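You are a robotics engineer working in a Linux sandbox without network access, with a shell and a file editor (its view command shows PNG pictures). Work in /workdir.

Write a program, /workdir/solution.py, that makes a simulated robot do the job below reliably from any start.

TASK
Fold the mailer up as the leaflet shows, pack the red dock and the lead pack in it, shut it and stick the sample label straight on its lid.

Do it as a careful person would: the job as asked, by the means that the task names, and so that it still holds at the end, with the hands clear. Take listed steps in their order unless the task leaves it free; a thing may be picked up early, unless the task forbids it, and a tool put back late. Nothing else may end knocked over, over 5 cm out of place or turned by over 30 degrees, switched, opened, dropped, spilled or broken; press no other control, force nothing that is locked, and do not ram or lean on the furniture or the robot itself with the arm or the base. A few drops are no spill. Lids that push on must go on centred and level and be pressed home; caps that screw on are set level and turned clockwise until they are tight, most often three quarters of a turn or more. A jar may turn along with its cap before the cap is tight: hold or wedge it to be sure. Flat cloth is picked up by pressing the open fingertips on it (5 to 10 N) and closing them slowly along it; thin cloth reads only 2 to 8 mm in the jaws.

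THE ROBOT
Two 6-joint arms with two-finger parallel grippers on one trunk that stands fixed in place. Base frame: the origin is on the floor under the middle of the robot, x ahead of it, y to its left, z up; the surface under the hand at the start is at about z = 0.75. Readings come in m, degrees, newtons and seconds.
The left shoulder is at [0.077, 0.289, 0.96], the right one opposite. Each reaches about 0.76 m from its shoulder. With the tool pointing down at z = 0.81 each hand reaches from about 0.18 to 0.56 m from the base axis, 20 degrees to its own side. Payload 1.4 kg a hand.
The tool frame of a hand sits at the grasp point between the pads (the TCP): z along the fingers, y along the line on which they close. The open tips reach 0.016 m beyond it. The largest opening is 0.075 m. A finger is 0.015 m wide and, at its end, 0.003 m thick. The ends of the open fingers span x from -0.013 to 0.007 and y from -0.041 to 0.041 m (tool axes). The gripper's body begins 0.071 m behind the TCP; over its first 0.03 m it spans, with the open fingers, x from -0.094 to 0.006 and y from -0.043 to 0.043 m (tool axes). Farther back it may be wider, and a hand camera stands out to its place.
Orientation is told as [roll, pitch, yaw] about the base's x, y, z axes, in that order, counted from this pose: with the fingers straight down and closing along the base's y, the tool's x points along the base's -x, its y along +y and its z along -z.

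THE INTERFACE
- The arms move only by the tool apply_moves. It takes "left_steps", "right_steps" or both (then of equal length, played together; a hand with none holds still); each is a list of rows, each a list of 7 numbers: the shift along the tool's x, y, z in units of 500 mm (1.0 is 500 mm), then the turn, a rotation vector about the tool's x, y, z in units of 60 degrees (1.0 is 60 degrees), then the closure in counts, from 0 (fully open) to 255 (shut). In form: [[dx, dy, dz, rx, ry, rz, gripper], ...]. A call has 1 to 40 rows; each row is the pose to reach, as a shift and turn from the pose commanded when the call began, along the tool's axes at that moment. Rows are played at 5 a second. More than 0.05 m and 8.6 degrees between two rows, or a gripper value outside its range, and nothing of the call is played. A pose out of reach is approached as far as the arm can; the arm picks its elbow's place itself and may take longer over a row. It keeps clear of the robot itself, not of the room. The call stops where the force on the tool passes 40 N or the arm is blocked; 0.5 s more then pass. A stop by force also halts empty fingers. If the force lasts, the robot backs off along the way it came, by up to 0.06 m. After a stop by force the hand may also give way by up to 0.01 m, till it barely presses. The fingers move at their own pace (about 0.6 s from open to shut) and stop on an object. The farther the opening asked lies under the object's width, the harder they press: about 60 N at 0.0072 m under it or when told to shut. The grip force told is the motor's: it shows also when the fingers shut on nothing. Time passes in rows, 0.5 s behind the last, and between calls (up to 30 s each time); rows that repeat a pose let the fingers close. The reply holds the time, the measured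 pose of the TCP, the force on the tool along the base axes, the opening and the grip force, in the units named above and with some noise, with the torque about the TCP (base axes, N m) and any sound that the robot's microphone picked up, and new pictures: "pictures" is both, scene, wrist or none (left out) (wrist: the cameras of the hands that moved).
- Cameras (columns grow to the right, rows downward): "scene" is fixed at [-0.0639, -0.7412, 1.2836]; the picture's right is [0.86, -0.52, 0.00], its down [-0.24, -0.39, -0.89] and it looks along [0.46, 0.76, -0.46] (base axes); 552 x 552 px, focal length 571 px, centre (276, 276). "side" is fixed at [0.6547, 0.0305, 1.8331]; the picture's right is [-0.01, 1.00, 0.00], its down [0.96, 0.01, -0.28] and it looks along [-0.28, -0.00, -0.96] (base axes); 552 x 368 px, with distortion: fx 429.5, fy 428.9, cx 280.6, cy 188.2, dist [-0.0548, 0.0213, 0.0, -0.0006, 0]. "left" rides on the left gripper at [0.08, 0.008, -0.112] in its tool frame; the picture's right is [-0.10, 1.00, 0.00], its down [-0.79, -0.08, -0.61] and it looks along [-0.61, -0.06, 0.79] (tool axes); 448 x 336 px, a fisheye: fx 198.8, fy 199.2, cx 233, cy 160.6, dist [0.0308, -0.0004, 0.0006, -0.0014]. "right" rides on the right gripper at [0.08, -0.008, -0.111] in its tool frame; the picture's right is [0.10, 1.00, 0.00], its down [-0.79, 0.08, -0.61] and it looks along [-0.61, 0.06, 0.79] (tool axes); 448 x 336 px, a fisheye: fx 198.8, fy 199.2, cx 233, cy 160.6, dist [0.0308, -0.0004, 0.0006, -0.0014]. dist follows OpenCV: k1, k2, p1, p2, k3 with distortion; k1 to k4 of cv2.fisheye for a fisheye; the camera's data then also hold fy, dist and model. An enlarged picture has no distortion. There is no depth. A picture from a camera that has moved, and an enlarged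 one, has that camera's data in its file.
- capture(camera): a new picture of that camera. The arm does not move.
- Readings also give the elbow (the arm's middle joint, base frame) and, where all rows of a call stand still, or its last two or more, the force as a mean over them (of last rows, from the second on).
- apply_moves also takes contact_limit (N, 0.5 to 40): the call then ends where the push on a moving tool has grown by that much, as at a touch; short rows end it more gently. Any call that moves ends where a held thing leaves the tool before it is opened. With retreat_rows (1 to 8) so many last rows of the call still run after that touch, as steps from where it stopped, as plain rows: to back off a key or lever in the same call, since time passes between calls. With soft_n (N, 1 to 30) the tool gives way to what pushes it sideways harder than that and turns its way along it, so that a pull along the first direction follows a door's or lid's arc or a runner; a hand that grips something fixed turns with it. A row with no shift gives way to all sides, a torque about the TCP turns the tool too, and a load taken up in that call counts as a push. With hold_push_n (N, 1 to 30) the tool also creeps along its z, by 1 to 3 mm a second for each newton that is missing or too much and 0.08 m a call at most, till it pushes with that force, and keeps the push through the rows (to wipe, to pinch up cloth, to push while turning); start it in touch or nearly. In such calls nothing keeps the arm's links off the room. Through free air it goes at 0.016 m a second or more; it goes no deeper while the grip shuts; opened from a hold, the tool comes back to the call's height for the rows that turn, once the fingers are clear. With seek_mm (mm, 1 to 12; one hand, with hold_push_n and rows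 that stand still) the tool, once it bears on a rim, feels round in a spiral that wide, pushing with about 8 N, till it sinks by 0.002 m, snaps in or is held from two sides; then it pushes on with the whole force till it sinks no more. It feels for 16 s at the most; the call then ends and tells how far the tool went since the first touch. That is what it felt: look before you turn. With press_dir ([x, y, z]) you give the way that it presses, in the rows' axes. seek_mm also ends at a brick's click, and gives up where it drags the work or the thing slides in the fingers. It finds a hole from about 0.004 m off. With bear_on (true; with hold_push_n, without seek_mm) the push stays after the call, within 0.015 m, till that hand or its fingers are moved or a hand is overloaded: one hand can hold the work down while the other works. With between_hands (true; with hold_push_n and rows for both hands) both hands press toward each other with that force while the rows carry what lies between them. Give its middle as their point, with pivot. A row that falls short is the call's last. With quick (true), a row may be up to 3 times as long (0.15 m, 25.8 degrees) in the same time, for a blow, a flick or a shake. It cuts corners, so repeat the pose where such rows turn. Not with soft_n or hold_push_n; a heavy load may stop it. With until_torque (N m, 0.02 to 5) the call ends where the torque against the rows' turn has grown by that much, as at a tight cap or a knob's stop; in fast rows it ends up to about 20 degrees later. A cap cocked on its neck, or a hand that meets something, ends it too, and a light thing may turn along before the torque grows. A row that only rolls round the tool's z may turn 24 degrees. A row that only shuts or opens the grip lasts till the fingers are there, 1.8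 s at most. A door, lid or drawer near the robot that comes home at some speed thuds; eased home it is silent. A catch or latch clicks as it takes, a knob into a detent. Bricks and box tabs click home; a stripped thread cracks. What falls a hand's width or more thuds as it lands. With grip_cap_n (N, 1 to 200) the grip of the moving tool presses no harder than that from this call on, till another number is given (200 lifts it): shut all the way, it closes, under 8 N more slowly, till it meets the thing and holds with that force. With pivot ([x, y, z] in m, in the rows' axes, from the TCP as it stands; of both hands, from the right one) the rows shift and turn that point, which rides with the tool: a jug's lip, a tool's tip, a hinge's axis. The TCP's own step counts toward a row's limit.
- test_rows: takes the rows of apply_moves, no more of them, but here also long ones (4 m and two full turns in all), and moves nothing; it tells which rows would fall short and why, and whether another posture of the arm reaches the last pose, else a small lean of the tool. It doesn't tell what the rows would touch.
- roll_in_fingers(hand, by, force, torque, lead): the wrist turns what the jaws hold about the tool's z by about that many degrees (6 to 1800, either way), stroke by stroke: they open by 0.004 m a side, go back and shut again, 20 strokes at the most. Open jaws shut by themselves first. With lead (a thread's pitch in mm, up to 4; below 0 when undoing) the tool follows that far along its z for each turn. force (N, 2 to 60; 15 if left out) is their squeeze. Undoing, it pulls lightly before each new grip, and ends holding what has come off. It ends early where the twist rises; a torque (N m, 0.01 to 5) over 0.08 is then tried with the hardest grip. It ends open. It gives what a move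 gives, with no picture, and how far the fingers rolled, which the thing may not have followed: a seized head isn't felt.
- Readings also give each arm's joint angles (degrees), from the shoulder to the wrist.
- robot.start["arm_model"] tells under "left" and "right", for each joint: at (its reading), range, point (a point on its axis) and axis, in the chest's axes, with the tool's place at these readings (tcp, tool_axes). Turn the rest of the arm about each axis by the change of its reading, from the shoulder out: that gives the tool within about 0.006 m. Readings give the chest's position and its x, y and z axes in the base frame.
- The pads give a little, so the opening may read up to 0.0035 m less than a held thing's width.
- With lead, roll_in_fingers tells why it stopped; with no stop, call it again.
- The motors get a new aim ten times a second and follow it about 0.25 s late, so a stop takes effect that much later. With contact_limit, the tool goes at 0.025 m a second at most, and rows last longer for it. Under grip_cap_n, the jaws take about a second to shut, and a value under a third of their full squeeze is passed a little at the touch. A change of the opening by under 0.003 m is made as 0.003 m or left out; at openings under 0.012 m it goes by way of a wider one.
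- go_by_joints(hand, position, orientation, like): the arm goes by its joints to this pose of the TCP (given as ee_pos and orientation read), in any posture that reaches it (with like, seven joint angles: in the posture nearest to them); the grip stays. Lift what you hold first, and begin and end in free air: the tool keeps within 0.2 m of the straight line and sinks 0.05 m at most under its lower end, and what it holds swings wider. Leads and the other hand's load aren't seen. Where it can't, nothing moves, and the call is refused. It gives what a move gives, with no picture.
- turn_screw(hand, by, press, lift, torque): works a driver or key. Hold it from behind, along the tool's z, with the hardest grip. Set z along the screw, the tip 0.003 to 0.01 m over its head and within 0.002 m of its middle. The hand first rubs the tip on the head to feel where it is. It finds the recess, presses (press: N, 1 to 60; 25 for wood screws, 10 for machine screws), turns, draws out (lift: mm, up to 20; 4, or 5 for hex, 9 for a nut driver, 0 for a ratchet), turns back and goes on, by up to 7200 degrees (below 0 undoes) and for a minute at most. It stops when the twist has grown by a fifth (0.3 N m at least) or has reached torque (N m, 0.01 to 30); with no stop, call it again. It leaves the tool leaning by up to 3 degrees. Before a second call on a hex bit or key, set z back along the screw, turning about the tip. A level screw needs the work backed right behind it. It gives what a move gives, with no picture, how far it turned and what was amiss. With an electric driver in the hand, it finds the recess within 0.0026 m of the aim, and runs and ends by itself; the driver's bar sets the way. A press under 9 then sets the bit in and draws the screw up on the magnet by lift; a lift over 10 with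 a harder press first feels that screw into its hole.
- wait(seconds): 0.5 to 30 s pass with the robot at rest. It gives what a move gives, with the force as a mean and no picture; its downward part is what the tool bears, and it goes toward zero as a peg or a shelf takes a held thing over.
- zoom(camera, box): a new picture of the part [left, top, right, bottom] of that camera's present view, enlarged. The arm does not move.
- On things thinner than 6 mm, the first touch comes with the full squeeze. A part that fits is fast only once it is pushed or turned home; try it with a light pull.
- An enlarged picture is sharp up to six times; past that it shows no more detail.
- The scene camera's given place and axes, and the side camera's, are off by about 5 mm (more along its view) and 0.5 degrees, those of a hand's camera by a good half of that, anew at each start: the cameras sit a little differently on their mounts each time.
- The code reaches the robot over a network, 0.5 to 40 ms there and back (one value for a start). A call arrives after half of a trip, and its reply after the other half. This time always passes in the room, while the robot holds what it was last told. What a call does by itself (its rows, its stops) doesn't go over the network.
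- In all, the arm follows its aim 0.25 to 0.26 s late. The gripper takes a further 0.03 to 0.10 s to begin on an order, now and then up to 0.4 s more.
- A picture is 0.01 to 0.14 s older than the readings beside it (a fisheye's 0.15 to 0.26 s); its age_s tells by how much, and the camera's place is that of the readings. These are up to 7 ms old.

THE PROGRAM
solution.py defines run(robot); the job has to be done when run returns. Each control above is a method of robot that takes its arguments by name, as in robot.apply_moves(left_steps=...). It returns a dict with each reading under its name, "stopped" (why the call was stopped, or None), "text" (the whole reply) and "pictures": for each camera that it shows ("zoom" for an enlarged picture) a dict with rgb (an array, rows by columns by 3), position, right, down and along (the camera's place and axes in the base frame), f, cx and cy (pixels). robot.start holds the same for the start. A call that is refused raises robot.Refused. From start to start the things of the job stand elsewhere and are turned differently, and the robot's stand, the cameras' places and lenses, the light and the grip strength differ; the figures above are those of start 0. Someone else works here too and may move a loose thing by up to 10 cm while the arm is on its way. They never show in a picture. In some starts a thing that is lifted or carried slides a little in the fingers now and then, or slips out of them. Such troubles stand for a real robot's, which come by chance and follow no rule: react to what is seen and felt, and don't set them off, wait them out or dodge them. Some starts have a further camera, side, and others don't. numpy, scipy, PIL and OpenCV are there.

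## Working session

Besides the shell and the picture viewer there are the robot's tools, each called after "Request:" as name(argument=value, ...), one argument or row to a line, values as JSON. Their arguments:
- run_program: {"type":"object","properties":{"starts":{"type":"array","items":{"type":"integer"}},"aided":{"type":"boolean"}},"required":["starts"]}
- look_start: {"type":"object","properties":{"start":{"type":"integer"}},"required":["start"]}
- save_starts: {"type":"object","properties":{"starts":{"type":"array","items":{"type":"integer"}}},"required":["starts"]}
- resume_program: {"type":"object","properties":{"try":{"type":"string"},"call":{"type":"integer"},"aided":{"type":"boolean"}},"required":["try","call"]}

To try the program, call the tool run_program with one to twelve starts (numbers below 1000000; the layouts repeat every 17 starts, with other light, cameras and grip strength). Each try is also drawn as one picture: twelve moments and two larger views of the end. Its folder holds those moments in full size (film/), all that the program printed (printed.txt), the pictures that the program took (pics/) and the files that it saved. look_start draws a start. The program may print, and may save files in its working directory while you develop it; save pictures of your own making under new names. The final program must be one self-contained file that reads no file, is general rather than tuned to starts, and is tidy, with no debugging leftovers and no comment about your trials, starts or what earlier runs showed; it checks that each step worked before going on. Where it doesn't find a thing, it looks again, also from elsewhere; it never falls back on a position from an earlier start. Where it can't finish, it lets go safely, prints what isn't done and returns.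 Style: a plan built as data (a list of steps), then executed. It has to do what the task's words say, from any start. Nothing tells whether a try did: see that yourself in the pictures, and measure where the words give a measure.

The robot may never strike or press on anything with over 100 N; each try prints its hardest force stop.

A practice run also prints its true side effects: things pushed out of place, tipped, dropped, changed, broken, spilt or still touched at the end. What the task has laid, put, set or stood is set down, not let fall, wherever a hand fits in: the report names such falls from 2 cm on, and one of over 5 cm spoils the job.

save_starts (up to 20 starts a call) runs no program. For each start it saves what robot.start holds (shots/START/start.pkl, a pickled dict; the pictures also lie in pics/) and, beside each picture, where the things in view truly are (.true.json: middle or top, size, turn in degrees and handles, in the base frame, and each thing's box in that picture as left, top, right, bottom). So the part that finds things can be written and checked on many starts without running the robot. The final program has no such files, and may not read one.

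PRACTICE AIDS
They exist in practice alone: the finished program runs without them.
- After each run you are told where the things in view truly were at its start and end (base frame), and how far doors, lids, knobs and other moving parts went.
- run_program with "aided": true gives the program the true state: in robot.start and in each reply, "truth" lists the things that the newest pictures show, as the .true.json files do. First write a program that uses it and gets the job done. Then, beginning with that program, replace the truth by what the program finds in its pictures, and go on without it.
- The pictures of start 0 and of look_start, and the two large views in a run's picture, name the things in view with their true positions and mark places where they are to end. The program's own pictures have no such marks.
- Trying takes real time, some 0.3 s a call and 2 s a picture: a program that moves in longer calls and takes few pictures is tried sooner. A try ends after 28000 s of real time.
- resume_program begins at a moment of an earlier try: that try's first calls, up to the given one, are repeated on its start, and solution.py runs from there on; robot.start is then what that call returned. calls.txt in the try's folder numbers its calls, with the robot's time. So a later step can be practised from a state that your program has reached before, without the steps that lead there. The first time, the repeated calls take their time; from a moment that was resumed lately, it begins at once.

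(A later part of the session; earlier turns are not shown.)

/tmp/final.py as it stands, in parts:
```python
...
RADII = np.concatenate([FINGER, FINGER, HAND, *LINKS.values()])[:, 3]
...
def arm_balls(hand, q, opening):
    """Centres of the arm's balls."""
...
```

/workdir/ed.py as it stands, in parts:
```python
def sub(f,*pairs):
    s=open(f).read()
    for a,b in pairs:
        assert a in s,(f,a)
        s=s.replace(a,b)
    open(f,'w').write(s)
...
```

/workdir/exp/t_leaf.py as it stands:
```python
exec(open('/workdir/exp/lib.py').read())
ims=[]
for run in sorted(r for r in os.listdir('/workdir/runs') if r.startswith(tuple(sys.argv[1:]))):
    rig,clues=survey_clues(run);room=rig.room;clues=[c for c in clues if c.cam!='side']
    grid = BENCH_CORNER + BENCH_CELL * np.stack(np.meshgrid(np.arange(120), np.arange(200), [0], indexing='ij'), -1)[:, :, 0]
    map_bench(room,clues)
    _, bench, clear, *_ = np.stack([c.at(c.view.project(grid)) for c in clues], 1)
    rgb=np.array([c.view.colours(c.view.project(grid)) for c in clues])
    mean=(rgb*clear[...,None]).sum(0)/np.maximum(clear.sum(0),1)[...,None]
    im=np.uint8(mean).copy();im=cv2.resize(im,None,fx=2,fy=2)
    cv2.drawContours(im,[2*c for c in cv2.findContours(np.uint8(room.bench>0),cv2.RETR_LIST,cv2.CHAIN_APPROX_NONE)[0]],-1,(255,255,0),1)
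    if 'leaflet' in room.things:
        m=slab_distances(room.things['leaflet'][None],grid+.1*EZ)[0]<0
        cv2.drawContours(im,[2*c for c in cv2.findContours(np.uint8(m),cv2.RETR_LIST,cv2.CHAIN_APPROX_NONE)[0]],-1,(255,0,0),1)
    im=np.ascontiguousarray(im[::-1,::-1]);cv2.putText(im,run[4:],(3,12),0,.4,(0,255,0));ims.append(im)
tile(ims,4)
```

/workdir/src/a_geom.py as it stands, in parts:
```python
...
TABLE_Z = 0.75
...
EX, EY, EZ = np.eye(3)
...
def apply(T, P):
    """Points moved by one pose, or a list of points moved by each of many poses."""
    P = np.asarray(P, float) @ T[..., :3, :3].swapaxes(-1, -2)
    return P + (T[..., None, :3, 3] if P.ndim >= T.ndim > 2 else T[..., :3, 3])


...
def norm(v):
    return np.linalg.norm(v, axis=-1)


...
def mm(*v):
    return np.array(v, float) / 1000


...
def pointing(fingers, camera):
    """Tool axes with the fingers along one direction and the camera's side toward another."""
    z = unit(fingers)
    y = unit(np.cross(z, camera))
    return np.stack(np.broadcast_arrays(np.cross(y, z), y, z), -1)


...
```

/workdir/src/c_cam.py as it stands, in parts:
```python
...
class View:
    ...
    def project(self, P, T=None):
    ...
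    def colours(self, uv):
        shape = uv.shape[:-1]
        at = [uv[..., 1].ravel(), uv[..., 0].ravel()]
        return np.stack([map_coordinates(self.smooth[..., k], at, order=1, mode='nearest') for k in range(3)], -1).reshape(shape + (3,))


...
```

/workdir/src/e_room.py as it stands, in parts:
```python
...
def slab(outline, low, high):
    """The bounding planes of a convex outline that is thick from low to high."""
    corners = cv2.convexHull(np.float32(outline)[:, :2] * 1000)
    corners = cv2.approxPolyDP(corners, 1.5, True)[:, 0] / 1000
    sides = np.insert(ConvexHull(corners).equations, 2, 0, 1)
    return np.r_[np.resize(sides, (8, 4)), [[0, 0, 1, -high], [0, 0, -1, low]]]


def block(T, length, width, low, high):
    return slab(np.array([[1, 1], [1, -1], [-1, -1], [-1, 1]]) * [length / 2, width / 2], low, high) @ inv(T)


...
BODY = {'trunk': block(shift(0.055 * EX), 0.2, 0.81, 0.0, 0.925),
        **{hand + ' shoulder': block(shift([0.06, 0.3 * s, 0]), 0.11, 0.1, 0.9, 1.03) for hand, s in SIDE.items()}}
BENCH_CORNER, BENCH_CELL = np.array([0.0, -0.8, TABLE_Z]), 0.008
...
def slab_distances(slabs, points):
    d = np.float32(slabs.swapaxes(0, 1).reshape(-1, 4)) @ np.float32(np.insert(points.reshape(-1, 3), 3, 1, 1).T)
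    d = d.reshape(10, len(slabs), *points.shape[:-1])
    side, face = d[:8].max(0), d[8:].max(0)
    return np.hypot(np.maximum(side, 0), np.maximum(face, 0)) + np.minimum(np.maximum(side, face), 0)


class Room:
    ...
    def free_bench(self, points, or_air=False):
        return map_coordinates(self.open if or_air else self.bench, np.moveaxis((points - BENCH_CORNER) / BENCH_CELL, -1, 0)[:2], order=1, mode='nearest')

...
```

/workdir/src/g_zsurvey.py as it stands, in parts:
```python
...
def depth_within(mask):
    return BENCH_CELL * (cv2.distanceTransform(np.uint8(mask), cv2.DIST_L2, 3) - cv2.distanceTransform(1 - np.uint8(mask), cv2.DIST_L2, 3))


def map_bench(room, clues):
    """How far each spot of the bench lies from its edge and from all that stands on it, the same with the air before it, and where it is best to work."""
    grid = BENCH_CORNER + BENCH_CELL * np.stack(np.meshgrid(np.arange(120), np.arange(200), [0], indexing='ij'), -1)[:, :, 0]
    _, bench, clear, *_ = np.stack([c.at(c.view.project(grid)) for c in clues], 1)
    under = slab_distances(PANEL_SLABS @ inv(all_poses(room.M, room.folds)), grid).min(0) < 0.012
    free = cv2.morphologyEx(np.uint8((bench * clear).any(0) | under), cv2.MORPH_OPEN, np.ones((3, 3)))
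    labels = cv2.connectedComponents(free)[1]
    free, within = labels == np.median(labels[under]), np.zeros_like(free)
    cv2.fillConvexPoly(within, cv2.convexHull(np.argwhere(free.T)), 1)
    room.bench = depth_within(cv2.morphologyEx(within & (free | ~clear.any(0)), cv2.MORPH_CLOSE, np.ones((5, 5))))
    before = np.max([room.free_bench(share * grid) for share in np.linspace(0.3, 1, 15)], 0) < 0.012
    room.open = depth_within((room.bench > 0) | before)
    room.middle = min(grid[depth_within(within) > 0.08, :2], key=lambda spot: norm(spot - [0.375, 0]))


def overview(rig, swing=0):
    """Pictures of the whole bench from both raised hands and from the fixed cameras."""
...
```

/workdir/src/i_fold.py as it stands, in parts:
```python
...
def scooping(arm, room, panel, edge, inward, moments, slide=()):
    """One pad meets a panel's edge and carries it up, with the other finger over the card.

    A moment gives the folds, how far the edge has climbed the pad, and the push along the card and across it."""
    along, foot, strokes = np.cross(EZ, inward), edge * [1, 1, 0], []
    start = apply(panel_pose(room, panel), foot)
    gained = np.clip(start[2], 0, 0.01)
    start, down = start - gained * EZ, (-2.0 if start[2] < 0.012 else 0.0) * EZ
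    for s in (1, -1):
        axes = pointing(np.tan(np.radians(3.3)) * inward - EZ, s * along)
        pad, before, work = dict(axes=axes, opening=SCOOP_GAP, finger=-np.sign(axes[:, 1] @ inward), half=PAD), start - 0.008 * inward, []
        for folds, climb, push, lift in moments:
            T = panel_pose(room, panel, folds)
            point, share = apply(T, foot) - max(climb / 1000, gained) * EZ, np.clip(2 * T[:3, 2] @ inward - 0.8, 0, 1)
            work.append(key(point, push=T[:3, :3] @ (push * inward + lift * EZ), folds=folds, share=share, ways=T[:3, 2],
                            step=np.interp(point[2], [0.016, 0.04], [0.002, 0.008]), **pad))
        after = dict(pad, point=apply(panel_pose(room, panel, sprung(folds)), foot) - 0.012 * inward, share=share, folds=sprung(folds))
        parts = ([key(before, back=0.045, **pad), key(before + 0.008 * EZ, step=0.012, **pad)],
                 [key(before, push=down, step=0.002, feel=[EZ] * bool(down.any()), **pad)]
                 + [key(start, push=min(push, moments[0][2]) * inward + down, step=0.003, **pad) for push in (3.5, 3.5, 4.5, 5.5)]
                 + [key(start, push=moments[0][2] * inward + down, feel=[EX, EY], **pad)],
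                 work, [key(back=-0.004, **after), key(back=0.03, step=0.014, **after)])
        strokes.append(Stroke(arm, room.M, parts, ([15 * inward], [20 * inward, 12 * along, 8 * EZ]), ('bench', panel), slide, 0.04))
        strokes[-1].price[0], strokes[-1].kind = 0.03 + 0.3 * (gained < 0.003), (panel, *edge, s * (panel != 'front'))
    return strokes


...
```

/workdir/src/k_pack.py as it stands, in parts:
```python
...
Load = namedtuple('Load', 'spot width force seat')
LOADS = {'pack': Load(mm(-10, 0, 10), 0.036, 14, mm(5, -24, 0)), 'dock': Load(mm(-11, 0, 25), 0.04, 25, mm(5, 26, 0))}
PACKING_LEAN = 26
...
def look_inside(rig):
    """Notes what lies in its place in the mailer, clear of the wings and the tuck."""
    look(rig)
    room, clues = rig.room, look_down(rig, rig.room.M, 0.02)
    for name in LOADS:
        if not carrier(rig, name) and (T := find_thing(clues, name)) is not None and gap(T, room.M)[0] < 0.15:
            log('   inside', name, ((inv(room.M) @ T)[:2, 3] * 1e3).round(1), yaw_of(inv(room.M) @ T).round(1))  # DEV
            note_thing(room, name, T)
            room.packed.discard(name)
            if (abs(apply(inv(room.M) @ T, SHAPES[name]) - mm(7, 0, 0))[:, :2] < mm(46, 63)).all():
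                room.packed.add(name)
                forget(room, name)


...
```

```bash
cd /workdir && rm -f v/a.png && time python3 exp/t_leaf.py 110_ && cat exp/lib.py | head -80 && grep -n "def is_bench" -A6 src/*.py && grep -n "class Clues" -A45 src/g_track.py
```

```text
import glob,pickle,json,os,time,sys
for _f in sorted(glob.glob('/workdir/src/[a-x]_*.py')): exec(compile(open(_f).read(),_f,'exec'))
exec(open('/workdir/exp/dev.py').read())
def shot(i):
    s=pickle.load(open(f'/workdir/shots/{i}/start.pkl','rb'));T={}
    for f in glob.glob(f'/workdir/shots/{i}/pics/*.true.json'):
        for t in json.load(open(f))['things']: T[t['name']]=t
    return s,T
def load_dump(f):
    d=pickle.load(open(f,'rb'));views=[]
    for v in d['views']:
        V=View.__new__(View);V.__dict__=dict(v);V.smooth=cv2.GaussianBlur(V.rgb.astype(np.float32),(0,0),0.6);views.append(V)
    room=Room();room.__dict__.update(d['room']);return d,views,room
def overlay(V,M,folds,col=(0,255,0),k=2,im=None):
    im=cv2.resize(V.rgb,None,fx=k,fy=k,interpolation=cv2.INTER_CUBIC) if im is None else im
    for n,T in panel_poses(M,folds).items():
        o=PANELS[n][3];P=resample(np.r_[o,o[:1]],[6]*len(o));uv=(V.project(apply(T,P))+.5)*k-.5
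        cv2.polylines(im,[np.int32(np.clip(uv,-3000,3000)*8)],True,col,1,cv2.LINE_AA,3)
    return im
def tile(ims,cols,name='a',h=None):
    h=h or ims[0].shape[0];ims=[cv2.resize(i,(i.shape[1]*h//i.shape[0],h),interpolation=cv2.INTER_AREA) for i in ims]
    rows=[np.hstack(ims[k:k+cols]) for k in range(0,len(ims),cols)];w=max(r.shape[1] for r in rows)
    save('/workdir/v/'+name,np.vstack([np.pad(r,((0,0),(0,w-r.shape[1]),(0,0))) for r in rows]))
def pic(f):
    d=json.load(open(f[:-4]+'.json'));d['rgb']=cv2.imread(f)[...,::-1];return View(d)
def cal_clues(run,side=False):
    A=pickle.load(open('/workdir/runs/%s/auto.pkl'%run,'rb'));last=min(n for n in A if pickle.loads(A[n])[4]['M'] is not None)
    class R: start=shot(3)[0];Refused=Exception
    end,_=restore(R,'%s@%d'%(run,last));out=[]
    for f in sorted(glob.glob('/workdir/runs/%s/pics/*.png'%run)):
        n,cam=os.path.basename(f)[:-4].split('_');n=int(n)
        if 0<n<last and cam!='zoom' and (side or cam!='side'):
            rig,_=restore(R,'%s@%d'%(run,max(k for k in A if k<=n)));V=pic(f)
            for h,a in rig.arms.items(): a.offset,a.mount=end.arms[h].offset,end.arms[h].mount
            if cam in SIDE: a=rig.arms[cam];V.T=a.pose@a.mount@inv(a.told)@V.told
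            else: V.T=end.fixed[cam].T
            out.append(clues_of(rig,V))
    return end,out

def pictures(run):
    """(call, camera, file) of each picture that the program took"""
    calls=[int(l.split()[0]) for l in open('/workdir/runs/%s/calls.txt'%run) if l.split()[-1] in('capture','zoom')]
    files=sorted((f for f in glob.glob('/workdir/runs/%s/pics/*.png'%run) if not os.path.basename(f).startswith('000_')),key=lambda f:int(os.path.basename(f).split('_')[0]))
    return [(n,os.path.basename(f)[:-4].split('_')[1],f) for n,f in zip(calls[-len(files):],files)]
def survey_clues(run):
    """the rig and the clues of the first survey"""
    A=pickle.load(open('/workdir/runs/%s/auto.pkl'%run,'rb'));last=min(n for n in A if pickle.loads(A[n])[4]['M'] is not None)
    end=min(n for n in A if pickle.loads(A[n])[4]['bench'] is not None);out=[]
    class R: start=shot(3)[0];Refused=Exception
    for n,cam,f in pictures(run):
        if last<=n<end:
            rig,_=restore(R,'%s@%d'%(run,max(k for k in A if k<=n)));V=pic(f)
            if cam in SIDE: a=rig.arms[cam];V.T=a.pose@a.mount@inv(a.told)@V.told
            else: V.T=rig.fixed[cam].T
            out.append(clues_of(rig,V));out[-1].cam=cam
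    return rig,out
src/c_cam.py:71:def is_bench(rgb):
src/c_cam.py-72-    return (warmth(rgb) < -0.06) & (rgb[..., 2] > 0.85 * rgb[..., 1])
src/c_cam.py-73-
src/c_cam.py-74-
src/c_cam.py-75-def is_green(rgb):
src/c_cam.py-76-    return (rgb[..., 1] > 1.3 * rgb[..., 0]) & (rgb[..., 1] > 1.1 * rgb[..., 2])
src/c_cam.py-77-
35:class Clues:
36-    """What a picture shows of card, bench and edges, and what stands in its way."""
37-
38-    def __init__(self, view, balls, things, slack=(0.003, 0.7)):
39-        self.view, self.slack, rgb = view, slack, view.smooth
40-        warm = warmth(rgb)
41-        shades = np.stack([np.log(rgb.sum(-1) + 40), 4 * warm], -1)
42-        gx, gy = (cv2.Sobel(shades, -1, *order, scale=1 / 8) for order in ((1, 0), (0, 1)))
43-        tensor = cv2.GaussianBlur(np.stack([(gx * gx - gy * gy).sum(-1), (2 * gx * gy).sum(-1)], -1), (0, 0), 0.8)
44-        card = ramp(warm, 0.04, 0.09) * ramp(rgb[..., 1] / (rgb[..., 0] + 1), 0.5, 0.6) * (rgb[..., 0] > rgb[..., 1])
45-        clear = view.inside(np.stack(np.meshgrid(*map(np.arange, view.size)), -1), 4).astype(np.uint8)
46-        rings = np.array([[np.cos(a), np.sin(a)] for a in np.linspace(0, 2 * np.pi, 12, endpoint=False)])
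47-        for centre, radius in zip(balls, np.resize(RADII, len(balls))):
48-            ray = centre - view.T[:3, 3]
49-            if norm(ray) > radius + 0.03 and unit(ray) @ view.T[:3, 2] > 0.2:
50-                ring = centre + (radius + 0.002) * rings @ pointing(ray, view.T[:3, 0])[:, :2].T
51-                cv2.fillConvexPoly(clear, np.clip(view.project(ring), -9999, 9999).astype(np.int32), 0)
52-        self.shades, self.things = shades, list(things)
53-        self.maps = np.dstack([card, is_bench(rgb), clear, tensor]).astype(np.float32)
54-
55-    def at(self, uv):
56-        """Card, bench, not hidden, and the two parts of the edges' direction."""
57-        u, v = np.moveaxis(np.clip(np.round(uv), 0, self.view.size - 1).astype(int), -1, 0)
58-        return np.moveaxis(self.maps[v, u], -1, 0)
59-
60-    def in_sight(self, P, poses):
61-        """Whether points, in batches with their panels' poses, are not hidden by the mailer or other things."""
62-        eye, seen = self.view.T[:3, 3], np.ones(P.shape[:-1], bool)
63-        rays = (P - eye).astype(np.float32).swapaxes(-1, -2)
64-        for planes in [PANEL_SLABS[k] @ inv(poses[..., k, :, :]) for k in range(len(NAMES))] + self.things:
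65-            rate = planes[..., :3].astype(np.float32) @ rays + np.float32(1e-9)
66-            t = -(planes @ np.r_[eye, 1])[..., None].astype(np.float32) / rate
67-            enter, leave = np.where(rate < 0, t, 0).max(-2), np.where(rate > 0, t, 1).min(-2)
68-            seen &= (enter > leave) | ((1 - enter) * norm(P - eye) < 0.003)
69-        return seen
70-
71-    def across(self, P, along, out):
72-        """Pixels of edge points, and the picture's directions across those edges, outward."""
73-        uv = self.view.project(P)
74-        normal = unit((self.view.project(P + 0.001 * along) - uv)[..., ::-1] * [-1, 1] + 1e-9)
75-        return uv, normal * np.where(((self.view.project(P + 0.001 * out) - uv) * normal).sum(-1) < 0, -1, 1)[..., None]
76-
77-    def support(self, edges, poses):
78-        """For each edge sample: above 0 where the picture shows it, below where it does not, 0 where it is hidden."""
79-        uv, normal = self.across(*edges)
80-        _, _, clear, a, b = self.at(uv)
real	0m12.166s
user	0m8.610s
sys	0m3.262s
```

View /workdir/v/a.png

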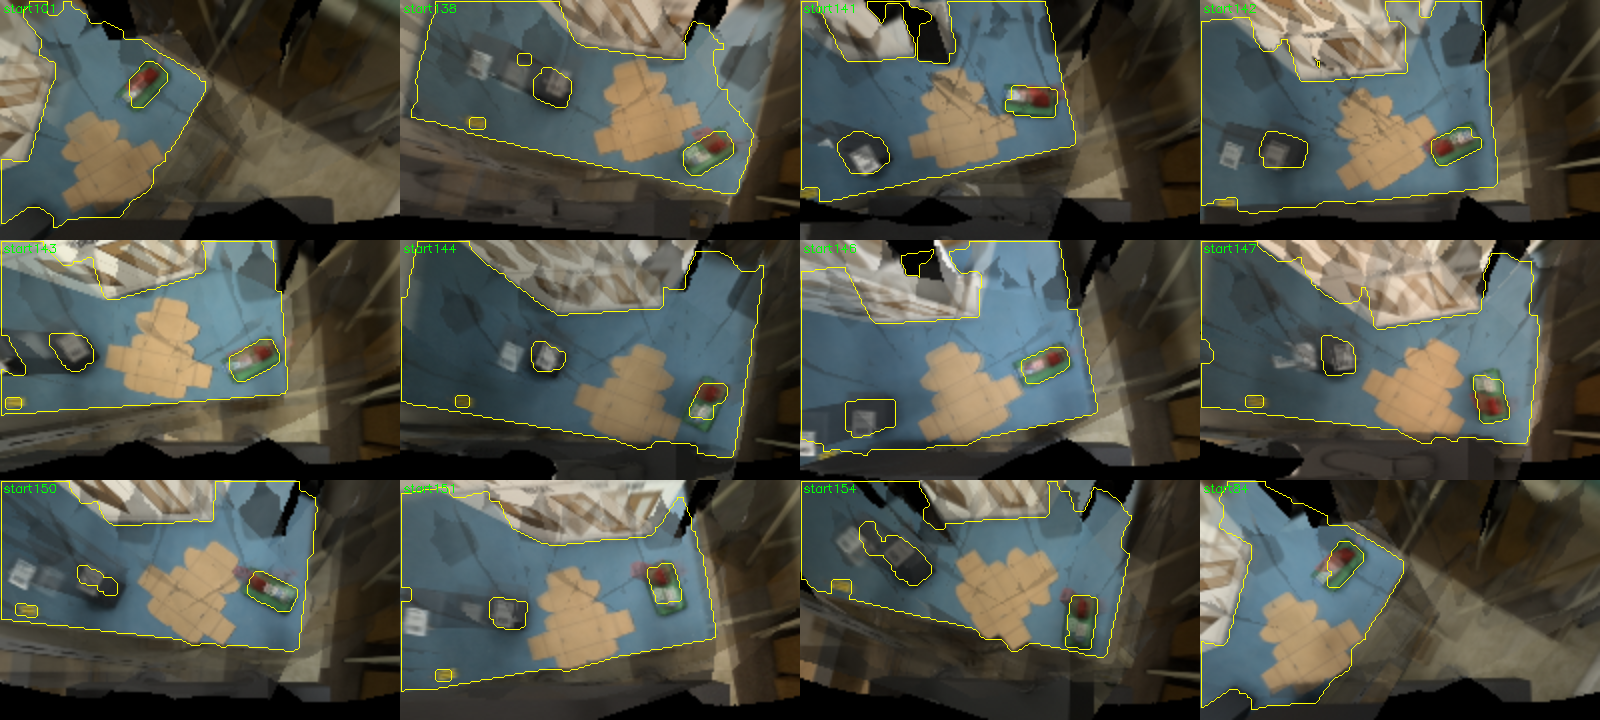

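```bash
cd /workdir && grep -n "unseen" src/*.py exp/dev.py && cat exp/dev.py | head -120 && python3 - <<'E'
import json,glob
for i in (3,16):
  for f in glob.glob(f'/workdir/shots/{i}/pics/*scene*.true.json'):
    for t in json.load(open(f))['things']:
        if 'leaf' in t['name'] or 'stand' in t['name']: print(t)
E
```

```text
src/e_room.py:33:        self.places, self.things, self.unseen = {}, {}, BODY['trunk']
src/e_room.py:43:        names, slabs = ['bench', 'unseen', *BODY, *self.things], []
src/e_room.py:44:        d = [points[None, ..., 2] - TABLE_Z - CARD, slab_distances(np.array([self.unseen, *BODY.values(), *self.things.values()]), points)]
src/g_zsurvey.py:116:        room.unseen = block(shift([T[0, 3] - 0.65, max(T[1, 3] + 0.12, 0.375) + 0.5, 0]), 1, 1, 0, 2)
import pickle, os
np.set_printoptions(precision=3, suppress=True, linewidth=170)
def wrap(degrees, period=360): return (degrees + period / 2) % period - period / 2
def save(name,img): cv2.imwrite(name+'.png',np.ascontiguousarray(img[...,::-1]))
def fzoom(rig,cn,p,rad,name=None):
    V=rig.fixed[cn]
    u,v=V.project(p);k=V.f[0]*rad/np.linalg.norm(p-V.T[:3,3]);a=V.size[0]/V.size[1]
    r=rig.call('zoom',camera=cn,box=[int(max(0,u-k*a)),int(max(0,v-k)),int(min(V.size[0],u+k*a)),int(min(V.size[1],v+k))])
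    if name: save(name,r['pictures']['zoom']['rgb'])
    return r
SHORT={'front wall':'front','back wall':'back','lid':'lid','tuck flap':'tuck'}
for _s in SIDE:
    SHORT.update({_s+' front ear':'front ear '+_s,_s+' back ear':'back ear '+_s,_s+' lid wing':'wing '+_s,_s+' outer wall':'outer '+_s,_s+' wall top':'top '+_s,_s+' inner wall':'inner '+_s})
def tfolds(r):
    return {SHORT.get(t['name'][7:],t['name']):t['now'] for t in r.get('truth',[]) if 'now' in t and t['name'].startswith('mailer')}
def tM(r):
    for t in r.get('truth',[]):
        if t['name']=='mailer': return t['centre'],t['yaw']+90,t['tilt']
def abbr(k): return ''.join(w[0] for w in k.split()).upper() if ' ' in k else k
def tstr(r): return ' '.join('%s=%.0f'%(abbr(k),v) for k,v in sorted(tfolds(r).items()) if abs(v)>0.7)+' M=%s'%(tM(r),)
SEEN={};LASTM=[None];FRESH=[{}]
class Counted:
    def __init__(s,robot,n=0): s.robot=robot;s.n=n;s.last='';s.start=robot.start;s.Refused=robot.Refused
    def __getattr__(s,k):
        f=getattr(s.robot,k)
        def g(**kw):
            s.n+=1;s.last=k;r=f(**kw);SEEN.update(tfolds(r));FRESH[0]={**({} if k=='apply_moves' else FRESH[0]),**tfolds(r)};LASTM[0]=true_M(r) if true_M(r) is not None else LASTM[0]
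            return r
        return g
def state_of(rig,extra={}):
    rest={k:v for k,v in rig.__dict__.items() if k not in('robot','reply','arms','left','right','room','fixed')}
    fixed={k:{n:x for n,x in v.__dict__.items() if n not in('rgb','smooth')} for k,v in getattr(rig,'fixed',{}).items()}
    return pickle.dumps((rig.robot.n,{h:a.__dict__ for h,a in rig.arms.items()},fixed,extra,rig.room.__dict__,rest))
AUTO={};_call=Rig.call
def _logged(rig,name,**kw):
    r=_call(rig,name,**kw)
    if 'left_ee_pos' in r: AUTO[rig.robot.n]=state_of(rig)
    return r
Rig.call=_logged
def checkpoint(rig,name,**extra):
    rig.flush()
    if rig.robot.last not in('apply_moves','wait'): rig.wait(0.5)
    open('ck_%s.pkl'%name,'wb').write(state_of(rig,extra))
    log('CK',name,'call',rig.robot.n)
def load_state(path):
    if '@' in path: d,n=path.split('@');return pickle.loads(pickle.load(open('/workdir/runs/%s/auto.pkl'%d,'rb'))[int(n)])
    return pickle.load(open('/workdir/runs/'+path,'rb'))
def restore(robot,path):
    if ',' in path: path=min(path.split(','),key=lambda p:sum(norm(a['told'][:3,3]-robot.start[h+'_ee_pos']) for h,a in load_state(p)[1].items()))
    n,arms,fixed,extra,room,rest=load_state(path)
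    rig=Rig(Counted(robot,n));rig.room.__dict__.update(room);rig.__dict__.update(rest)
    rig.room.packed=set(rig.room.packed);rig.room.placed=rig.room.placed if isinstance(rig.room.placed,set) else set()
    for h in arms: rig.arms[h].__dict__.update(arms[h])
    if rig.room.open is None and rig.room.bench is not None:
        r=rig.room;grid = BENCH_CORNER + BENCH_CELL * np.stack(np.meshgrid(np.arange(120), np.arange(200), [0], indexing='ij'), -1)[:, :, 0]
        r.open=depth_within((r.bench>0)|(np.max([r.free_bench(t*grid) for t in np.linspace(.3,1,15)],0)<.012))
        w=np.zeros(r.bench.shape,np.uint8);cv2.fillConvexPoly(w, cv2.convexHull(np.argwhere((r.bench>0).T)), 1)
        r.middle=min(grid[depth_within(w) > 0.08, :2], key=lambda spot: norm(spot - [0.375, 0]))
    rig.fixed={}
    for k,d in fixed.items(): v=View.__new__(View);v.__dict__=d;rig.fixed[k]=v
    return rig,extra
def true_M(r):
    T={t['name']:t for t in r.get('truth',[])}
    if 'mailer' not in T: return None
    c=T['mailer']['centre'];yaws=[T['mailer']['yaw']+90]
    for n,o in(('front wall',90),('back wall',-90),('left outer wall',0),('right outer wall',180)):
        if 'mailer '+n in T: a=T['mailer '+n]['axis'];yaws.append(yaws[0]+wrap(np.degrees(np.arctan2(a[1],a[0]))-o-yaws[0]))
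    return flat_pose(c[0],c[1],np.mean(yaws))
def true_look(rig,expect={}):
    """aided stand-in for the cameras"""
    rig.flush();r=rig.reply if SEEN else rig.call('capture',camera='scene')
    if not r.get('truth'): rig.room.folds.update(expect);return
    f=SEEN;M=LASTM[0]
    rig.room.folds.update({**{k:0 for k in PANELS if k!="floor"},**rig.room.folds,**f})
    if M is not None:
        if not hasattr(rig,'tfix'): rig.tfix=inv(M)@rig.room.M;rig.tworld=rig.room.M@inv(M)
        rig.room.M=rig.tworld@M
    log('== @%d t%.0f'%(rig.robot.n,rig.reply['t']),' '.join('%s=%.0f'%(abbr(k),v) for k,v in sorted(rig.room.folds.items()) if abs(v)>1.5),'M',(rig.room.M[:2,3]*1e3).round(),round(float(yaw_of(rig.room.M)),1))
def hand_pose(p,fingers,camera):
    z=unit(fingers);x=unit(np.asarray(camera,float)-z*(z@np.asarray(camera,float)))
    return pose(np.array([x,np.cross(z,x),z]).T,mm(*p))
def at(T,p): return pose(T[:3,:3],mm(*p))
def rel(M,a): return ((inv(M)@a.pose)[:3,3]*1e3).round(1)
WATCH=[]
def layout(i):
    import json,glob
    return {t['name']:t for f in glob.glob('/workdir/shots/%d/pics/*.true.json'%i) for t in json.load(open(f))['things']}
def true_things(rig):
    if "feeder" in rig.room.things: return
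    """dev: obstacles of a start from the saved truth"""
    L=[layout(i) for i in range(17)]
    T=min(L,key=lambda T:norm(rig.room.M[:2,3]-T['mailer']['centre'][:2])+0.002*abs(yaw_of(rig.room.M)-T['mailer']['yaw']-90) if 'mailer' in T else 9)
    for n,m in(('red dock','dock'),('lead pack','pack'),('sample tray','tray'),('sample label','label')):
        if n in T: t=T[n];rig.room.things[m]=block(getattr(rig,'tworld',np.eye(4))@flat_pose(*t['centre'][:2],t['yaw']),*t['size'][:2],0,t['foot_top_z'][1]-TABLE_Z)
    t=T['sample label'];y=wrap(t['yaw']+90-yaw_of(rig.room.M),180)+yaw_of(rig.room.M)
    rig.room.things['feeder']=block(getattr(rig,'tworld',np.eye(4))@flat_pose(*t['centre'][:2],y)@shift(mm(40,0,0)),0.115,0.105,0,0.075)
def home(rig):
    for a in rig.arms.values():
        if gap(a.goal,home_pose(a))[0]>0.01: rig.travel(a,home_pose(a))
def ang(rig,*names): f=SEEN;return '/'.join('%.0f'%f.get(n,-99) for n in names)
def why(st,room,others=None):
    """dev: tightness per key and kind"""
    arm=st.arm;log('why',arm.hand,st.x.round(1))
    for n,(k,T,push) in enumerate(zip(st.keys,st.poses(st.x[None]),st.pushes)):
        q=ik(arm.hand,T);b=arm_balls(arm.hand,q,k['opening']);led=q-arm.offset+give(arm.hand,q,push)
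        tc=st.touching if st.meets<=n<len(st.keys)-1 else ();c=room.crowding(b,k['folds'],tc,st.reach)[0];w=''
        if c>0.4:
            bb=np.repeat(b,len(RADII),0);bb[~np.eye(len(RADII),dtype=bool)]=[0.4,0,2];cc=room.crowding(bb,k['folds'],tc,st.reach);j=cc.argmax();w='ball%d@%s'%(j,(apply(inv(room.M),b[0,j])*1e3).round())
        s=max(strain(q-arm.offset)[0],strain(led)[0]);o=others.crowding(b)[0] if others else 0
        if max(c,s,o)>0.4: log('  key',n,'room %.1f %s strain %.1f %s other %.1f'%(c,w,s,np.degrees(q[0]).round() if s>0.4 else '',o))
def log(*a):
    with open('log.txt','a') as f: print(*a,file=f)
def _one_thread():
    import ctypes
    cv2.setNumThreads(1)
        for f in('scipy_openblas_set_num_threads64_','scipy_openblas_set_num_threads','openblas_set_num_threads64_','openblas_set_num_threads'):
            if hasattr(ctypes.CDLL(l),f): getattr(ctypes.CDLL(l),f)(1)
_one_thread()
def run(robot):
```

```bash
cd /workdir && cat src/f_rig.py
```

```text
# ---------------------------------------------------------------- motion
NO_PUSH, FULL_SQUEEZE = np.zeros(3), 200
LEANS = rot(unit(RANDOM.standard_normal((1500, 3))), np.linspace(0, 45, 1500))


class Arm:
    """One arm: its readings, its command, and how its true pose differs from what is read."""

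    def __init__(self, hand, reading):
        self.hand, self.s = hand, SIDE[hand]
        self.offset, self.lean, self.mount = np.zeros(6), np.zeros(6), np.eye(4)
        self.opening, self.sent_opening, self.at_work = OPEN, OPEN, False
        self.load, self.load_line = None, None      # what it carries, and points along its middle in the hand's frame
        self.update(reading)
        self.relax()

    def update(self, reading):
        h = self.hand
        self.told = pose(tool_axes(*reading[h + '_orientation']), reading[h + '_ee_pos']) @ TIP
        self.q = ik(h, self.told)
        self.width = reading[h + '_gripper_width']
        self.force = np.array(reading[h + '_contact_force'], float)

    def relax(self):
        """The command has become the measured pose."""
        self.command, self.aim, self.push, self.queue = self.q.copy(), self.q.copy(), NO_PUSH, np.zeros((0, 7))

    def error(self, q, lean=0.0):
        return self.offset + SAG * gravity_load(self.hand, q) - BACKLASH * lean

    def true_pose(self, q, lean=0.0):
        return fk(self.hand, q + self.error(q, lean))

    @property
    def pose(self):
        return self.true_pose(self.q, self.lean)

    @property
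    def goal(self):
        return self.true_pose(self.aim)

    def solve(self, T):
        """Joint readings at which the hand truly is at T."""
        q = ik(self.hand, T)
        return q - self.error(q)

    def within_reach(self, T, margin=8):
        """T, leaned about the fingertips no more than the arm needs, or None."""
        leaned = pose(LEANS @ T[:3, :3], T[:3, 3])
        fine = joint_margin(self.solve(leaned)) > margin
        return leaned[fine.argmax()] if fine.any() else None

    def bodies(self, T=None, opening=None, push=None):
        """The arm's balls where it truly is and where its command lies."""
        T, opening, push = (self.goal, self.opening, self.push) if T is None else (T, opening, push)
        q = self.solve(T)
        return arm_balls(self.hand, np.stack([ik(self.hand, T), q + give(self.hand, q, push)]), opening)

    def commands(self, q, openings, pushes):
        """The joint command for each step of a way: led by friction and by the push."""
        leans, last = [], self.aim if self.push.any() or len(self.queue) else self.q
        for step in q:
            self.lean = np.clip(self.lean + (step - last) / np.radians(0.2), -1, 1)
            leans.append(self.lean)
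            last = step
        self.aim, self.push, self.opening = q[-1], pushes[-1], openings[-1]
        return np.c_[q + (0.85 * FRICTION + BACKLASH) * np.array(leans) + give(self.hand, q, pushes), openings]

    def queued(self, count=0):
        """The last command sent and those that wait, the last one repeated till so many wait."""
        rows = np.r_[[[*self.command, self.sent_opening]], self.queue]
        return rows[np.minimum(np.arange(max(count + 1, len(rows))), len(rows) - 1)]

    def rows(self, count):
        """Takes so many commands off the queue, as rows."""
        commands, self.queue = self.queued(count)[1:count + 1], self.queue[count:]
        D = TIP @ inv(fk(self.hand, self.command)) @ fk(self.hand, commands[:, :6]) @ inv(TIP)
        self.command, self.sent_opening = commands[-1, :6], commands[-1, 6]
        closure = np.clip(255 * (1 - commands[:, 6] / OPEN), 0, 255)
        return np.c_[D[:, :3, 3] / 0.5, np.degrees(log_rot(D[:, :3, :3])) / 60, closure].tolist()


def resample(values, counts):
    """Each stretch between two rows of values cut into so many steps."""
    return np.concatenate([np.linspace(a, b, n + 1)[1:] for a, b, n in zip(values, values[1:], counts)])


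def steps_for(poses, step, turn):
    distance, angle = gap(poses[:-1], poses[1:])
    return np.ceil(np.maximum(np.maximum(distance / step, angle / turn), 1e-6)).astype(int)


class Rig:
    """Both arms, the cameras and the room."""

    def __init__(self, robot):
        self.robot, self.reply, self.room, self.clicks, self.squeeze = robot, robot.start, Room(), 0, FULL_SQUEEZE
        self.arms = {hand: Arm(hand, robot.start) for hand in SIDE}
        self.left, self.right = self.arms.values()

    def other(self, arm):
        return self.right if arm is self.left else self.left

    def call(self, name, **arguments):
        try:
            reply = getattr(self.robot, name)(**arguments)
        except self.robot.Refused as refusal:
            if name == 'apply_moves':
                self.relax()
            raise Trouble('a call was refused: %s' % refusal) from None
        if 'left_ee_pos' in reply:
            for line in reply['text'].split('\n'):  # DEV
                if line and not line.startswith(('t:', 'left_', 'right_', 'chest', 'left joints', 'right joints', 'stops so')):  # DEV
                    log('   !', self.robot.n, line[:170])  # DEV
            self.reply = reply
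            self.clicks += len(re.findall('heard:.*click', reply['text']))
            for arm in self.arms.values():
                arm.update(reply)
        return reply

    def enqueue(self, arm, commands):
        """Queues joint commands in rows that are short enough, as early as the other arm's queue leaves room for them."""
        other, commands = self.other(arm), np.r_[arm.queued()[-1:], commands]
        for step, turn in ((0.046, 8.2), (0.049, 8.5)):
            commands = np.r_[commands[:1], resample(commands, steps_for(fk(arm.hand, commands[:, :6]) @ inv(TIP), step, turn))]
        commands = commands[1:]
        start, theirs = len(arm.queue), other.queue[len(arm.queue):]
        if len(theirs):
            mine, theirs = arm_balls(arm.hand, commands[:, :6], commands[:, 6]), arm_balls(other.hand, theirs[:, :6], theirs[:, 6])
            apart = np.array([(norm(theirs[:, :, None] - balls) - RADII[:, None] - RADII).min((1, 2)) for balls in mine])
            row, their_row = np.nonzero(apart < np.minimum(0.03, apart[:, -1:] - 0.003))
            start += min(max(their_row - row + 3, default=0), len(theirs))
        arm.queue = np.r_[arm.queued(start)[1:], commands]

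    def flush(self):
        """Plays all that is queued. Card that gives way between the fingers ends a call and drops both commands, but not the move."""
        while count := min(40, max(len(arm.queue) for arm in self.arms.values())):
            queues = {arm: arm.queued() for arm in self.arms.values()}
            reply = self.call('apply_moves', **{arm.hand + '_steps': arm.rows(count) for arm in queues if len(arm.queue)}, grip_cap_n=self.squeeze)
            if gave_way := re.search(r'row (\d+).*left the tool', reply['stopped'] or ''):
                for arm in queues:
                    arm.command, arm.queue = arm.q.copy(), arm.queue[:0]
                for arm, queue in queues.items():
                    self.enqueue(arm, queue[min(int(gave_way[1]), len(queue) - 1):])
            elif reply['stopped'] or 'out of reach' in reply['text']:
                self.relax()
                raise Trouble('a move fell short: %s' % (reply['stopped'] or 'out of reach'))

    def relax(self):
        """Sends each hand to where it is, so that its command is known again."""
        for hand, arm in self.arms.items():
            with contextlib.suppress(Trouble):
                self.call('go_by_joints', hand=hand, position=list(self.reply[hand + '_ee_pos']), orientation=list(self.reply[hand + '_orientation']))
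            arm.relax()

    def wait(self, seconds):
        self.flush()
        self.call('wait', seconds=seconds)

    def move(self, arm, poses, opening=None, push=NO_PUSH, step=0.028, turn=5.0):
        """Queues straight lines through the poses, leaning a little at the end of its reach."""
        poses = np.r_[[arm.goal], np.reshape(poses, (-1, 4, 4))]
        for k in np.nonzero(joint_margin(arm.solve(poses)) < 1.5)[0]:
            if k and (leaned := arm.within_reach(poses[k], 2.5)) is not None and gap(leaned, poses[k])[1] < 8:
                poses[k] = leaned
        extras = np.zeros((len(poses), 7))
        extras[0], extras[1:, 0], extras[1:, 1:] = [arm.opening, *wrench(arm.push)], arm.opening if opening is None else opening, wrench(push)
        change, swing = np.diff(extras, axis=0), np.degrees(abs(np.diff(arm.solve(poses), axis=0))).max(1)
        counts = np.ceil(np.max([steps_for(poses, step, turn), norm(change[:, 1:4] / [2.5, 2.5, 5.5]), abs(change[:, 0]) / 0.014, swing / 6], 0)).astype(int)
        q = arm.solve(np.concatenate([blend(A, B, np.arange(1, n + 1) / n) for A, B, n in zip(poses, poses[1:], counts)]))
        if joint_margin(q).min() < 1:
            raise Trouble('the %s hand cannot reach %s' % (arm.hand, np.round(poses[-1, :3, 3], 2)))
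        extras = resample(extras, counts)
        self.enqueue(arm, arm.commands(q, extras[:, 0], extras[:, 1:]))

    def travel(self, arm, T, opening=None, touching=()):
        """Queues a curve through free air to T that keeps the arm and its load clear, and the load no lower than at its ends."""
        opening = arm.opening if opening is None else opening
        first, last, others = arm.aim, arm.solve(T), Sweep(self.other(arm).bodies())
        if joint_margin(last) < 1:
            raise Trouble('the %s hand cannot reach %s' % (arm.hand, np.round(T[:3, 3], 2)))
        scale = np.radians([12, 12, 15, 15, 15, 20])

        def curve(X, t):
            t = t[:, None]
            return first + (last - first) * t + 3 * t * (1 - t) * scale * ((1 - t) * X[:, None, :6] + t * X[:, None, 6:])

        def opening_at(t):
            return arm.opening + (opening - arm.opening) * np.clip(3 * t - 1, 0, 1)

        def tightness(X):
            t = (1 - np.cos(np.linspace(0, np.pi, 22))) / 2
            q = curve(X, t)
            balls = arm_balls(arm.hand, q + arm.error((first + last) / 2), opening_at(t))
            balls = balls.reshape(-1, *balls.shape[2:])
            tight = np.max([self.room.crowding(balls, touching=touching), others.crowding(balls), near_trunk(balls)], 0).reshape(len(X), -1)
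            tips = balls[:, 0].reshape(len(X), -1, 3)
            away = np.minimum(norm(tips - tips[:, :1]), norm(tips - tips[:, -1:]))
            loose = self.room.crowding(balls - np.clip(0.3 * away, 0, 0.02).reshape(-1, 1, 1) * EZ, touching=touching).reshape(len(X), -1)
            parts = [tight, 0.6 * np.minimum(loose, 1.5), strain(q)]
            if arm.load:
                parts.append((tips[:, [0, -1], 2].min(1, keepdims=True) - tips[..., 2]) / 0.018)
            if arm.load and arm.load_line is not None:
                line = apply(arm.true_pose(q.reshape(-1, 6)), arm.load_line[None])
                parts.append(0.9 * np.tanh((0.05 - self.room.distances(line)[1].min((0, 2))) / 0.02).reshape(len(X), -1))
            return np.max(parts, 0)

        def cost(X):
            tight = tightness(X)
            return (tight ** 2).max(1) + (tight ** 2).mean(1) + 0.01 * (X ** 2).sum(1)
        x = np.zeros(12)
        straight = tightness(x[None])[0]
        if straight.max() > max(0.3, straight[0], straight[-1]) + 0.05:
            x = search(cost, 12, count=24, rounds=6)[1]
            if tightness(x[None]).max() > max(0.92, straight[0] + 0.1):
                raise Trouble('no way for the %s hand to %s' % (arm.hand, np.round(T[:3, 3], 2)))
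        t = np.linspace(0, 1, 41)
        distance, angle = gap(*(lambda P: (P[:-1], P[1:]))(fk(arm.hand, curve(x[None], t)[0])))
        length = np.r_[0, np.cumsum(np.maximum(distance / 0.038, angle / 7.0) + 1e-6)]
        n = int(np.ceil(length[-1])) + 1
        even = np.arange(1, n + 1) / n
        t = np.interp(length[-1] * (even - 0.1 * np.sin(2 * np.pi * even) / np.pi), length, t)
        self.enqueue(arm, arm.commands(curve(x[None], t)[0], opening_at(t), np.zeros((n, 3))))

    def free_pose(self, arm, T, others=None):
        """The pose nearest to T in which the arm has room, or None."""
        T = arm.within_reach(T)
        if T is None:
            return None
        others = others or Sweep(self.other(arm).bodies())

        def poses(X):
            return shift(0.02 * X[..., :3]) @ T @ pose(rv(0.2 * X[..., 3:]), np.zeros(3))

        def tightness(X):
            q = ik(arm.hand, poses(X))
            balls = arm_balls(arm.hand, q, OPEN)
            return np.max([strain(q - arm.offset), self.room.crowding(balls), others.crowding(balls), near_trunk(balls)], 0)
        if tightness(np.zeros((1, 6))) < 0.4:
            return T
        x = search(lambda X: 30 * tightness(X) ** 2 + (X ** 2).sum(1), 6, count=30, rounds=5)[1]
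        return poses(x) if tightness(x[None]) < 0.6 else None

    def rise(self, arm, height=0.05):
        """Draws the hand back along its fingers and upward."""
        T = arm.goal
        T = shift(height * unit(EZ - T[:3, 2])) @ T
        leaned = arm.within_reach(T, 3)
        self.move(arm, T if leaned is None else leaned, step=0.015)

    def clear_way(self, arm, bodies):
        """Sends the arm toward its home if it stands where the other one is to go."""
        sweep = Sweep(bodies)
        if sweep.crowding(arm.bodies()).max() > 0:
            T = self.free_pose(arm, home_pose(arm), sweep)
            self.travel(arm, home_pose(arm) if T is None else T)

    def grip(self, arm, opening, squeeze=FULL_SQUEEZE):
        """The squeeze holds till the next grip."""
        self.flush()
        self.squeeze = squeeze
        self.move(arm, [arm.goal] * 3, opening, arm.push)
        self.flush()

    def calm(self, arm):
        """Queues a rest that is long enough for a sharp picture."""
        self.move(arm, [arm.goal] * 3)

    def settle(self, arm, tolerance=0.0012, tries=3):
        """Nudges each joint until the hand is where it was sent."""
        self.flush()
        for _ in range(tries):
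            if gap(arm.pose, arm.goal)[0] < tolerance:
                break
            miss = arm.aim + BACKLASH * arm.lean - arm.q
            onward = miss * arm.lean > 0
            back = ~onward & (np.abs(miss) > np.radians([0.3, 0.15, 0.17, 0.3, 0.4, 0.6]))
            arm.lean = np.where(back, np.sign(miss), arm.lean)
            lead = arm.command + miss * (onward | back) + back * (1.5 * FRICTION + 2 * BACKLASH) * arm.lean
            self.enqueue(arm, [[*lead, arm.opening]])
            self.flush()

    def hand_view(self, arm, box=None):
        """A picture from a hand at rest, placed by the arm's true pose."""
        self.flush()
        if box is None:
            view = View(self.call('capture', camera=arm.hand)['pictures'][arm.hand])
        else:
            view = View(self.call('zoom', camera=arm.hand, box=list(box))['pictures']['zoom'])
        view.T = arm.pose @ arm.mount @ inv(arm.told) @ view.told
        return view
```

```bash
cd /workdir && cat > /tmp/e1.py <<'E'
from ed import *
sub('src/e_room.py',
("self.places, self.things, self.unseen = {}, {}, BODY['trunk']","self.places, self.things, self.keep_off = {}, {}, dict(BODY)"),
("['bench', 'unseen', *BODY, *self.things]","['bench', *self.keep_off, *self.things]"),
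("[self.unseen, *BODY.values(), *self.things.values()]","[*self.keep_off.values(), *self.things.values()]"))
sub('src/g_zsurvey.py',
("room.unseen = block(","room.keep_off['unseen'] = block("),
("""    room.middle = min(grid[depth_within(within) > 0.08, :2], key=lambda spot: norm(spot - [0.375, 0]))
""","""    room.middle = min(grid[depth_within(within) > 0.08, :2], key=lambda spot: norm(spot - [0.375, 0]))
    light = (clear * [c.view.colours(c.view.project(grid)).min(-1) for c in clues]).max(0)
    note_leaflet(room, grid, within & (room.bench < -0.025), light > 1.5 * np.median(light[free]))
"""),
('''def map_bench(room, clues):''','''def note_leaflet(room, grid, hidden, light):
    """The leaflet is what hides most of the bench behind something light."""
    labels = cv2.connectedComponents(hidden)[1]
    areas = np.bincount(labels[light & (labels > 0)], minlength=1) * BENCH_CELL ** 2
    if areas.max() > 0.005:
        outline = cv2.convexHull(np.float32(grid[labels == areas.argmax(), :2]))
        corners = (cv2.approxPolyDP(outline, slack, True)[:, 0] for slack in np.arange(0.002, 0.1, 0.002))
        room.keep_off['leaflet'] = slab(next(few for few in corners if len(few) <= 8), 0, TABLE_Z + 0.27)


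def map_bench(room, clues):'''))
sub('src/i_fold.py',
("""    A moment gives the folds, how far the edge has climbed the pad, and the push along the card and across it.\"\"\"""",
"""    A moment gives the folds, how far the edge has climbed the pad, and the push along the card and across it.
    Beyond the bench the pad sinks, so the hand leans more to keep the other finger up.\"\"\""""),
("""    gained = np.clip(start[2], 0, 0.01)
    start, down = start - gained * EZ, (-2.0 if start[2] < 0.012 else 0.0) * EZ
    for s in (1, -1):
        axes = pointing(np.tan(np.radians(3.3)) * inward - EZ, s * along)
""","""    gained, low = np.clip(start[2], 0, 0.01), start[2] < 0.012
    sinks = low and room.free_bench(apply(room.M, [start]))[0] < 0.002
    start, down, side_lean = start - gained * EZ, -(2.0 * low + 1.5 * sinks) * EZ, 4 if gained < 0.003 and panel == 'front' else 15
    for s in (1, -1):
        axes = pointing(np.tan(np.radians(15 if sinks else 3.3)) * inward - EZ, s * along)
"""),
("feel=[EZ] * bool(down.any())","feel=[EZ] * bool(low and not sinks)"),
("([15 * inward], [20 * inward, 12 * along, 8 * EZ]), ('bench', panel), slide, 0.04))","([side_lean * inward], [20 * inward, 12 * along, 8 * EZ]), ('bench', panel), slide, 0.04))"),
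("= 0.03 + 0.3 * (gained < 0.003), (panel","= (0.03 + 0.3 * (gained < 0.003)) * (side_lean / 15) ** 2, (panel"))
sub('src/k_pack.py',
("mm(5, -24, 0)","mm(3, -24, 0)"),("mm(5, 26, 0)","mm(3, 26, 0)"),
("- mm(7, 0, 0))[:, :2] < mm(46, 63)","- mm(11, 0, 0))[:, :2] < mm(50, 63)"))
sub('exp/dev.py',("    rig.fixed={}\n","    if 'unseen' in room and 'keep_off' not in room: rig.room.keep_off['unseen']=room['unseen']\n    rig.fixed={}\n"))
sub('exp/t_leaf.py',("'leaflet' in room.things","'leaflet' in room.keep_off"),("room.things['leaflet']","room.keep_off['leaflet']"),
("    im=np.ascontiguousarray","""        A=pickle.load(open('/workdir/runs/%s/auto.pkl'%run,'rb'));best=[]
        for n in A:
            st=pickle.loads(A[n])
            for h,a in st[1].items():
                b=arm_balls(h,a['q']+a['offset'],a['width']);best.append((round(1e3*(slab_distances(room.keep_off['leaflet'][None],b)[0]-RADII).min()),n,h))
        print(run,sorted(best)[:3])
    im=np.ascontiguousarray"""))
E
PYTHONPATH=. python3 /tmp/e1.py && rm -f v/a.png && python3 exp/t_leaf.py 110_; sed -n 120,200p exp/dev.py; cat exp/k1.py dr.sh
```

```text
110_start101 [(-47, 262, 'left'), (-46, 261, 'left'), (-44, 259, 'left')]
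110_start138 [(86, 124, 'right'), (86, 125, 'right'), (86, 126, 'right')]
110_start141 [(97, 140, 'left'), (99, 143, 'left'), (99, 144, 'left')]
110_start142 [(-21, 139, 'left'), (-21, 140, 'left'), (-21, 141, 'left')]
110_start143 [(106, 153, 'left'), (106, 154, 'left'), (107, 152, 'left')]
110_start144 [(49, 157, 'right'), (50, 156, 'right'), (52, 153, 'right')]
110_start146 [(216, 4, 'left'), (216, 260, 'left'), (222, 250, 'left')]
110_start147 [(-13, 614, 'left'), (-13, 617, 'left'), (-13, 618, 'left')]
110_start150 [(147, 128, 'left'), (147, 132, 'left'), (148, 99, 'left')]
110_start151 [(72, 176, 'left'), (73, 175, 'left'), (73, 192, 'left')]
110_start154 [(114, 212, 'left'), (115, 209, 'left'), (115, 211, 'left')]
110_start84 [(-61, 238, 'left'), (-60, 239, 'left'), (-60, 240, 'left')]
_one_thread()
def run(robot):
    import traceback
    try: main(robot)
    except Exception: log(''.join(l for l in traceback.format_exc().splitlines(True) if not l.strip().startswith(('~','^')))[-500:])
    pickle.dump(AUTO,open('auto.pkl','wb'))
STEP=['']
def dump(rig,name,clues,**more):
    pickle.dump(dict(views=[dict(c.view.__dict__,smooth=None) for c in clues],balls=np.concatenate([arm_balls(a.hand,ik(a.hand,a.pose),a.width) for a in rig.arms.values()]),room=rig.room.__dict__,seen=dict(SEEN),fresh=set(FRESH[0]),trueM=LASTM[0],step=STEP[0],**more),open('%s_%03d.pkl'%(name,rig.robot.n),'wb'))
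def report(rig,sure=0,n=0):
    rig.wait(0.5);F=rig.room.folds;assert rig.reply['t']<TMAX[0]
    log('== @%d t%.0f q%.2f/%d'%(rig.robot.n,rig.reply['t'],sure,n),' '.join('%s=%.0f'%(abbr(k),v)+('(%.0f%s)'%(SEEN[k],'' if k in FRESH[0] else '?') if abs(SEEN.get(k,v)-v)>2.5 else '') for k,v in sorted(F.items()) if abs(v)>1.5 or abs(SEEN.get(k,0))>2.5),'M',*(rig.room.M[:2,3]*1e3).round().astype(int),round(float(yaw_of(rig.room.M))))
FILM=[];FILMED=[''];TMAX=[1e9]
def snap(rig,name=None):
    for cam in FILM*any(w in STEP[0] for w in FILMED):
        if cam in rig.fixed: fzoom(rig,cam,apply(rig.room.M,mm(40,0,70)),0.16,'f%03d_%s'%(rig.robot.n,cam))
        elif cam in SIDE: save('f%03d_%s'%(rig.robot.n,cam),rig.call('capture',camera=cam)['pictures'][cam]['rgb'])
def main(robot):
    rig=restore(robot,RESUME)[0] if RESUME else Rig(Counted(robot))
    WATCH[:]=['front','back','wing left','wing right'];TMAX[0]=2600;FILM[:]=['scene'];FILMED[:]=['shut','roll in the right']
    execute(rig,PLAN)
    clear_hands(rig);rig.wait(5);log('END',tstr(rig.reply),[(t['name'],t['centre'],t['yaw']) for t in rig.reply.get('truth',[]) if 'label' in t['name']])
#!/bin/bash
# dr.sh exp ck : build and dry-run
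./mk.sh $1 $2; rm -f /tmp/dry/log.txt; python3 dry.py $2; grep -v '^     \|offset\|^  key\|^why\|feel' /tmp/dry/log.txt | tail -${3:-12} | cut -c1-150
```

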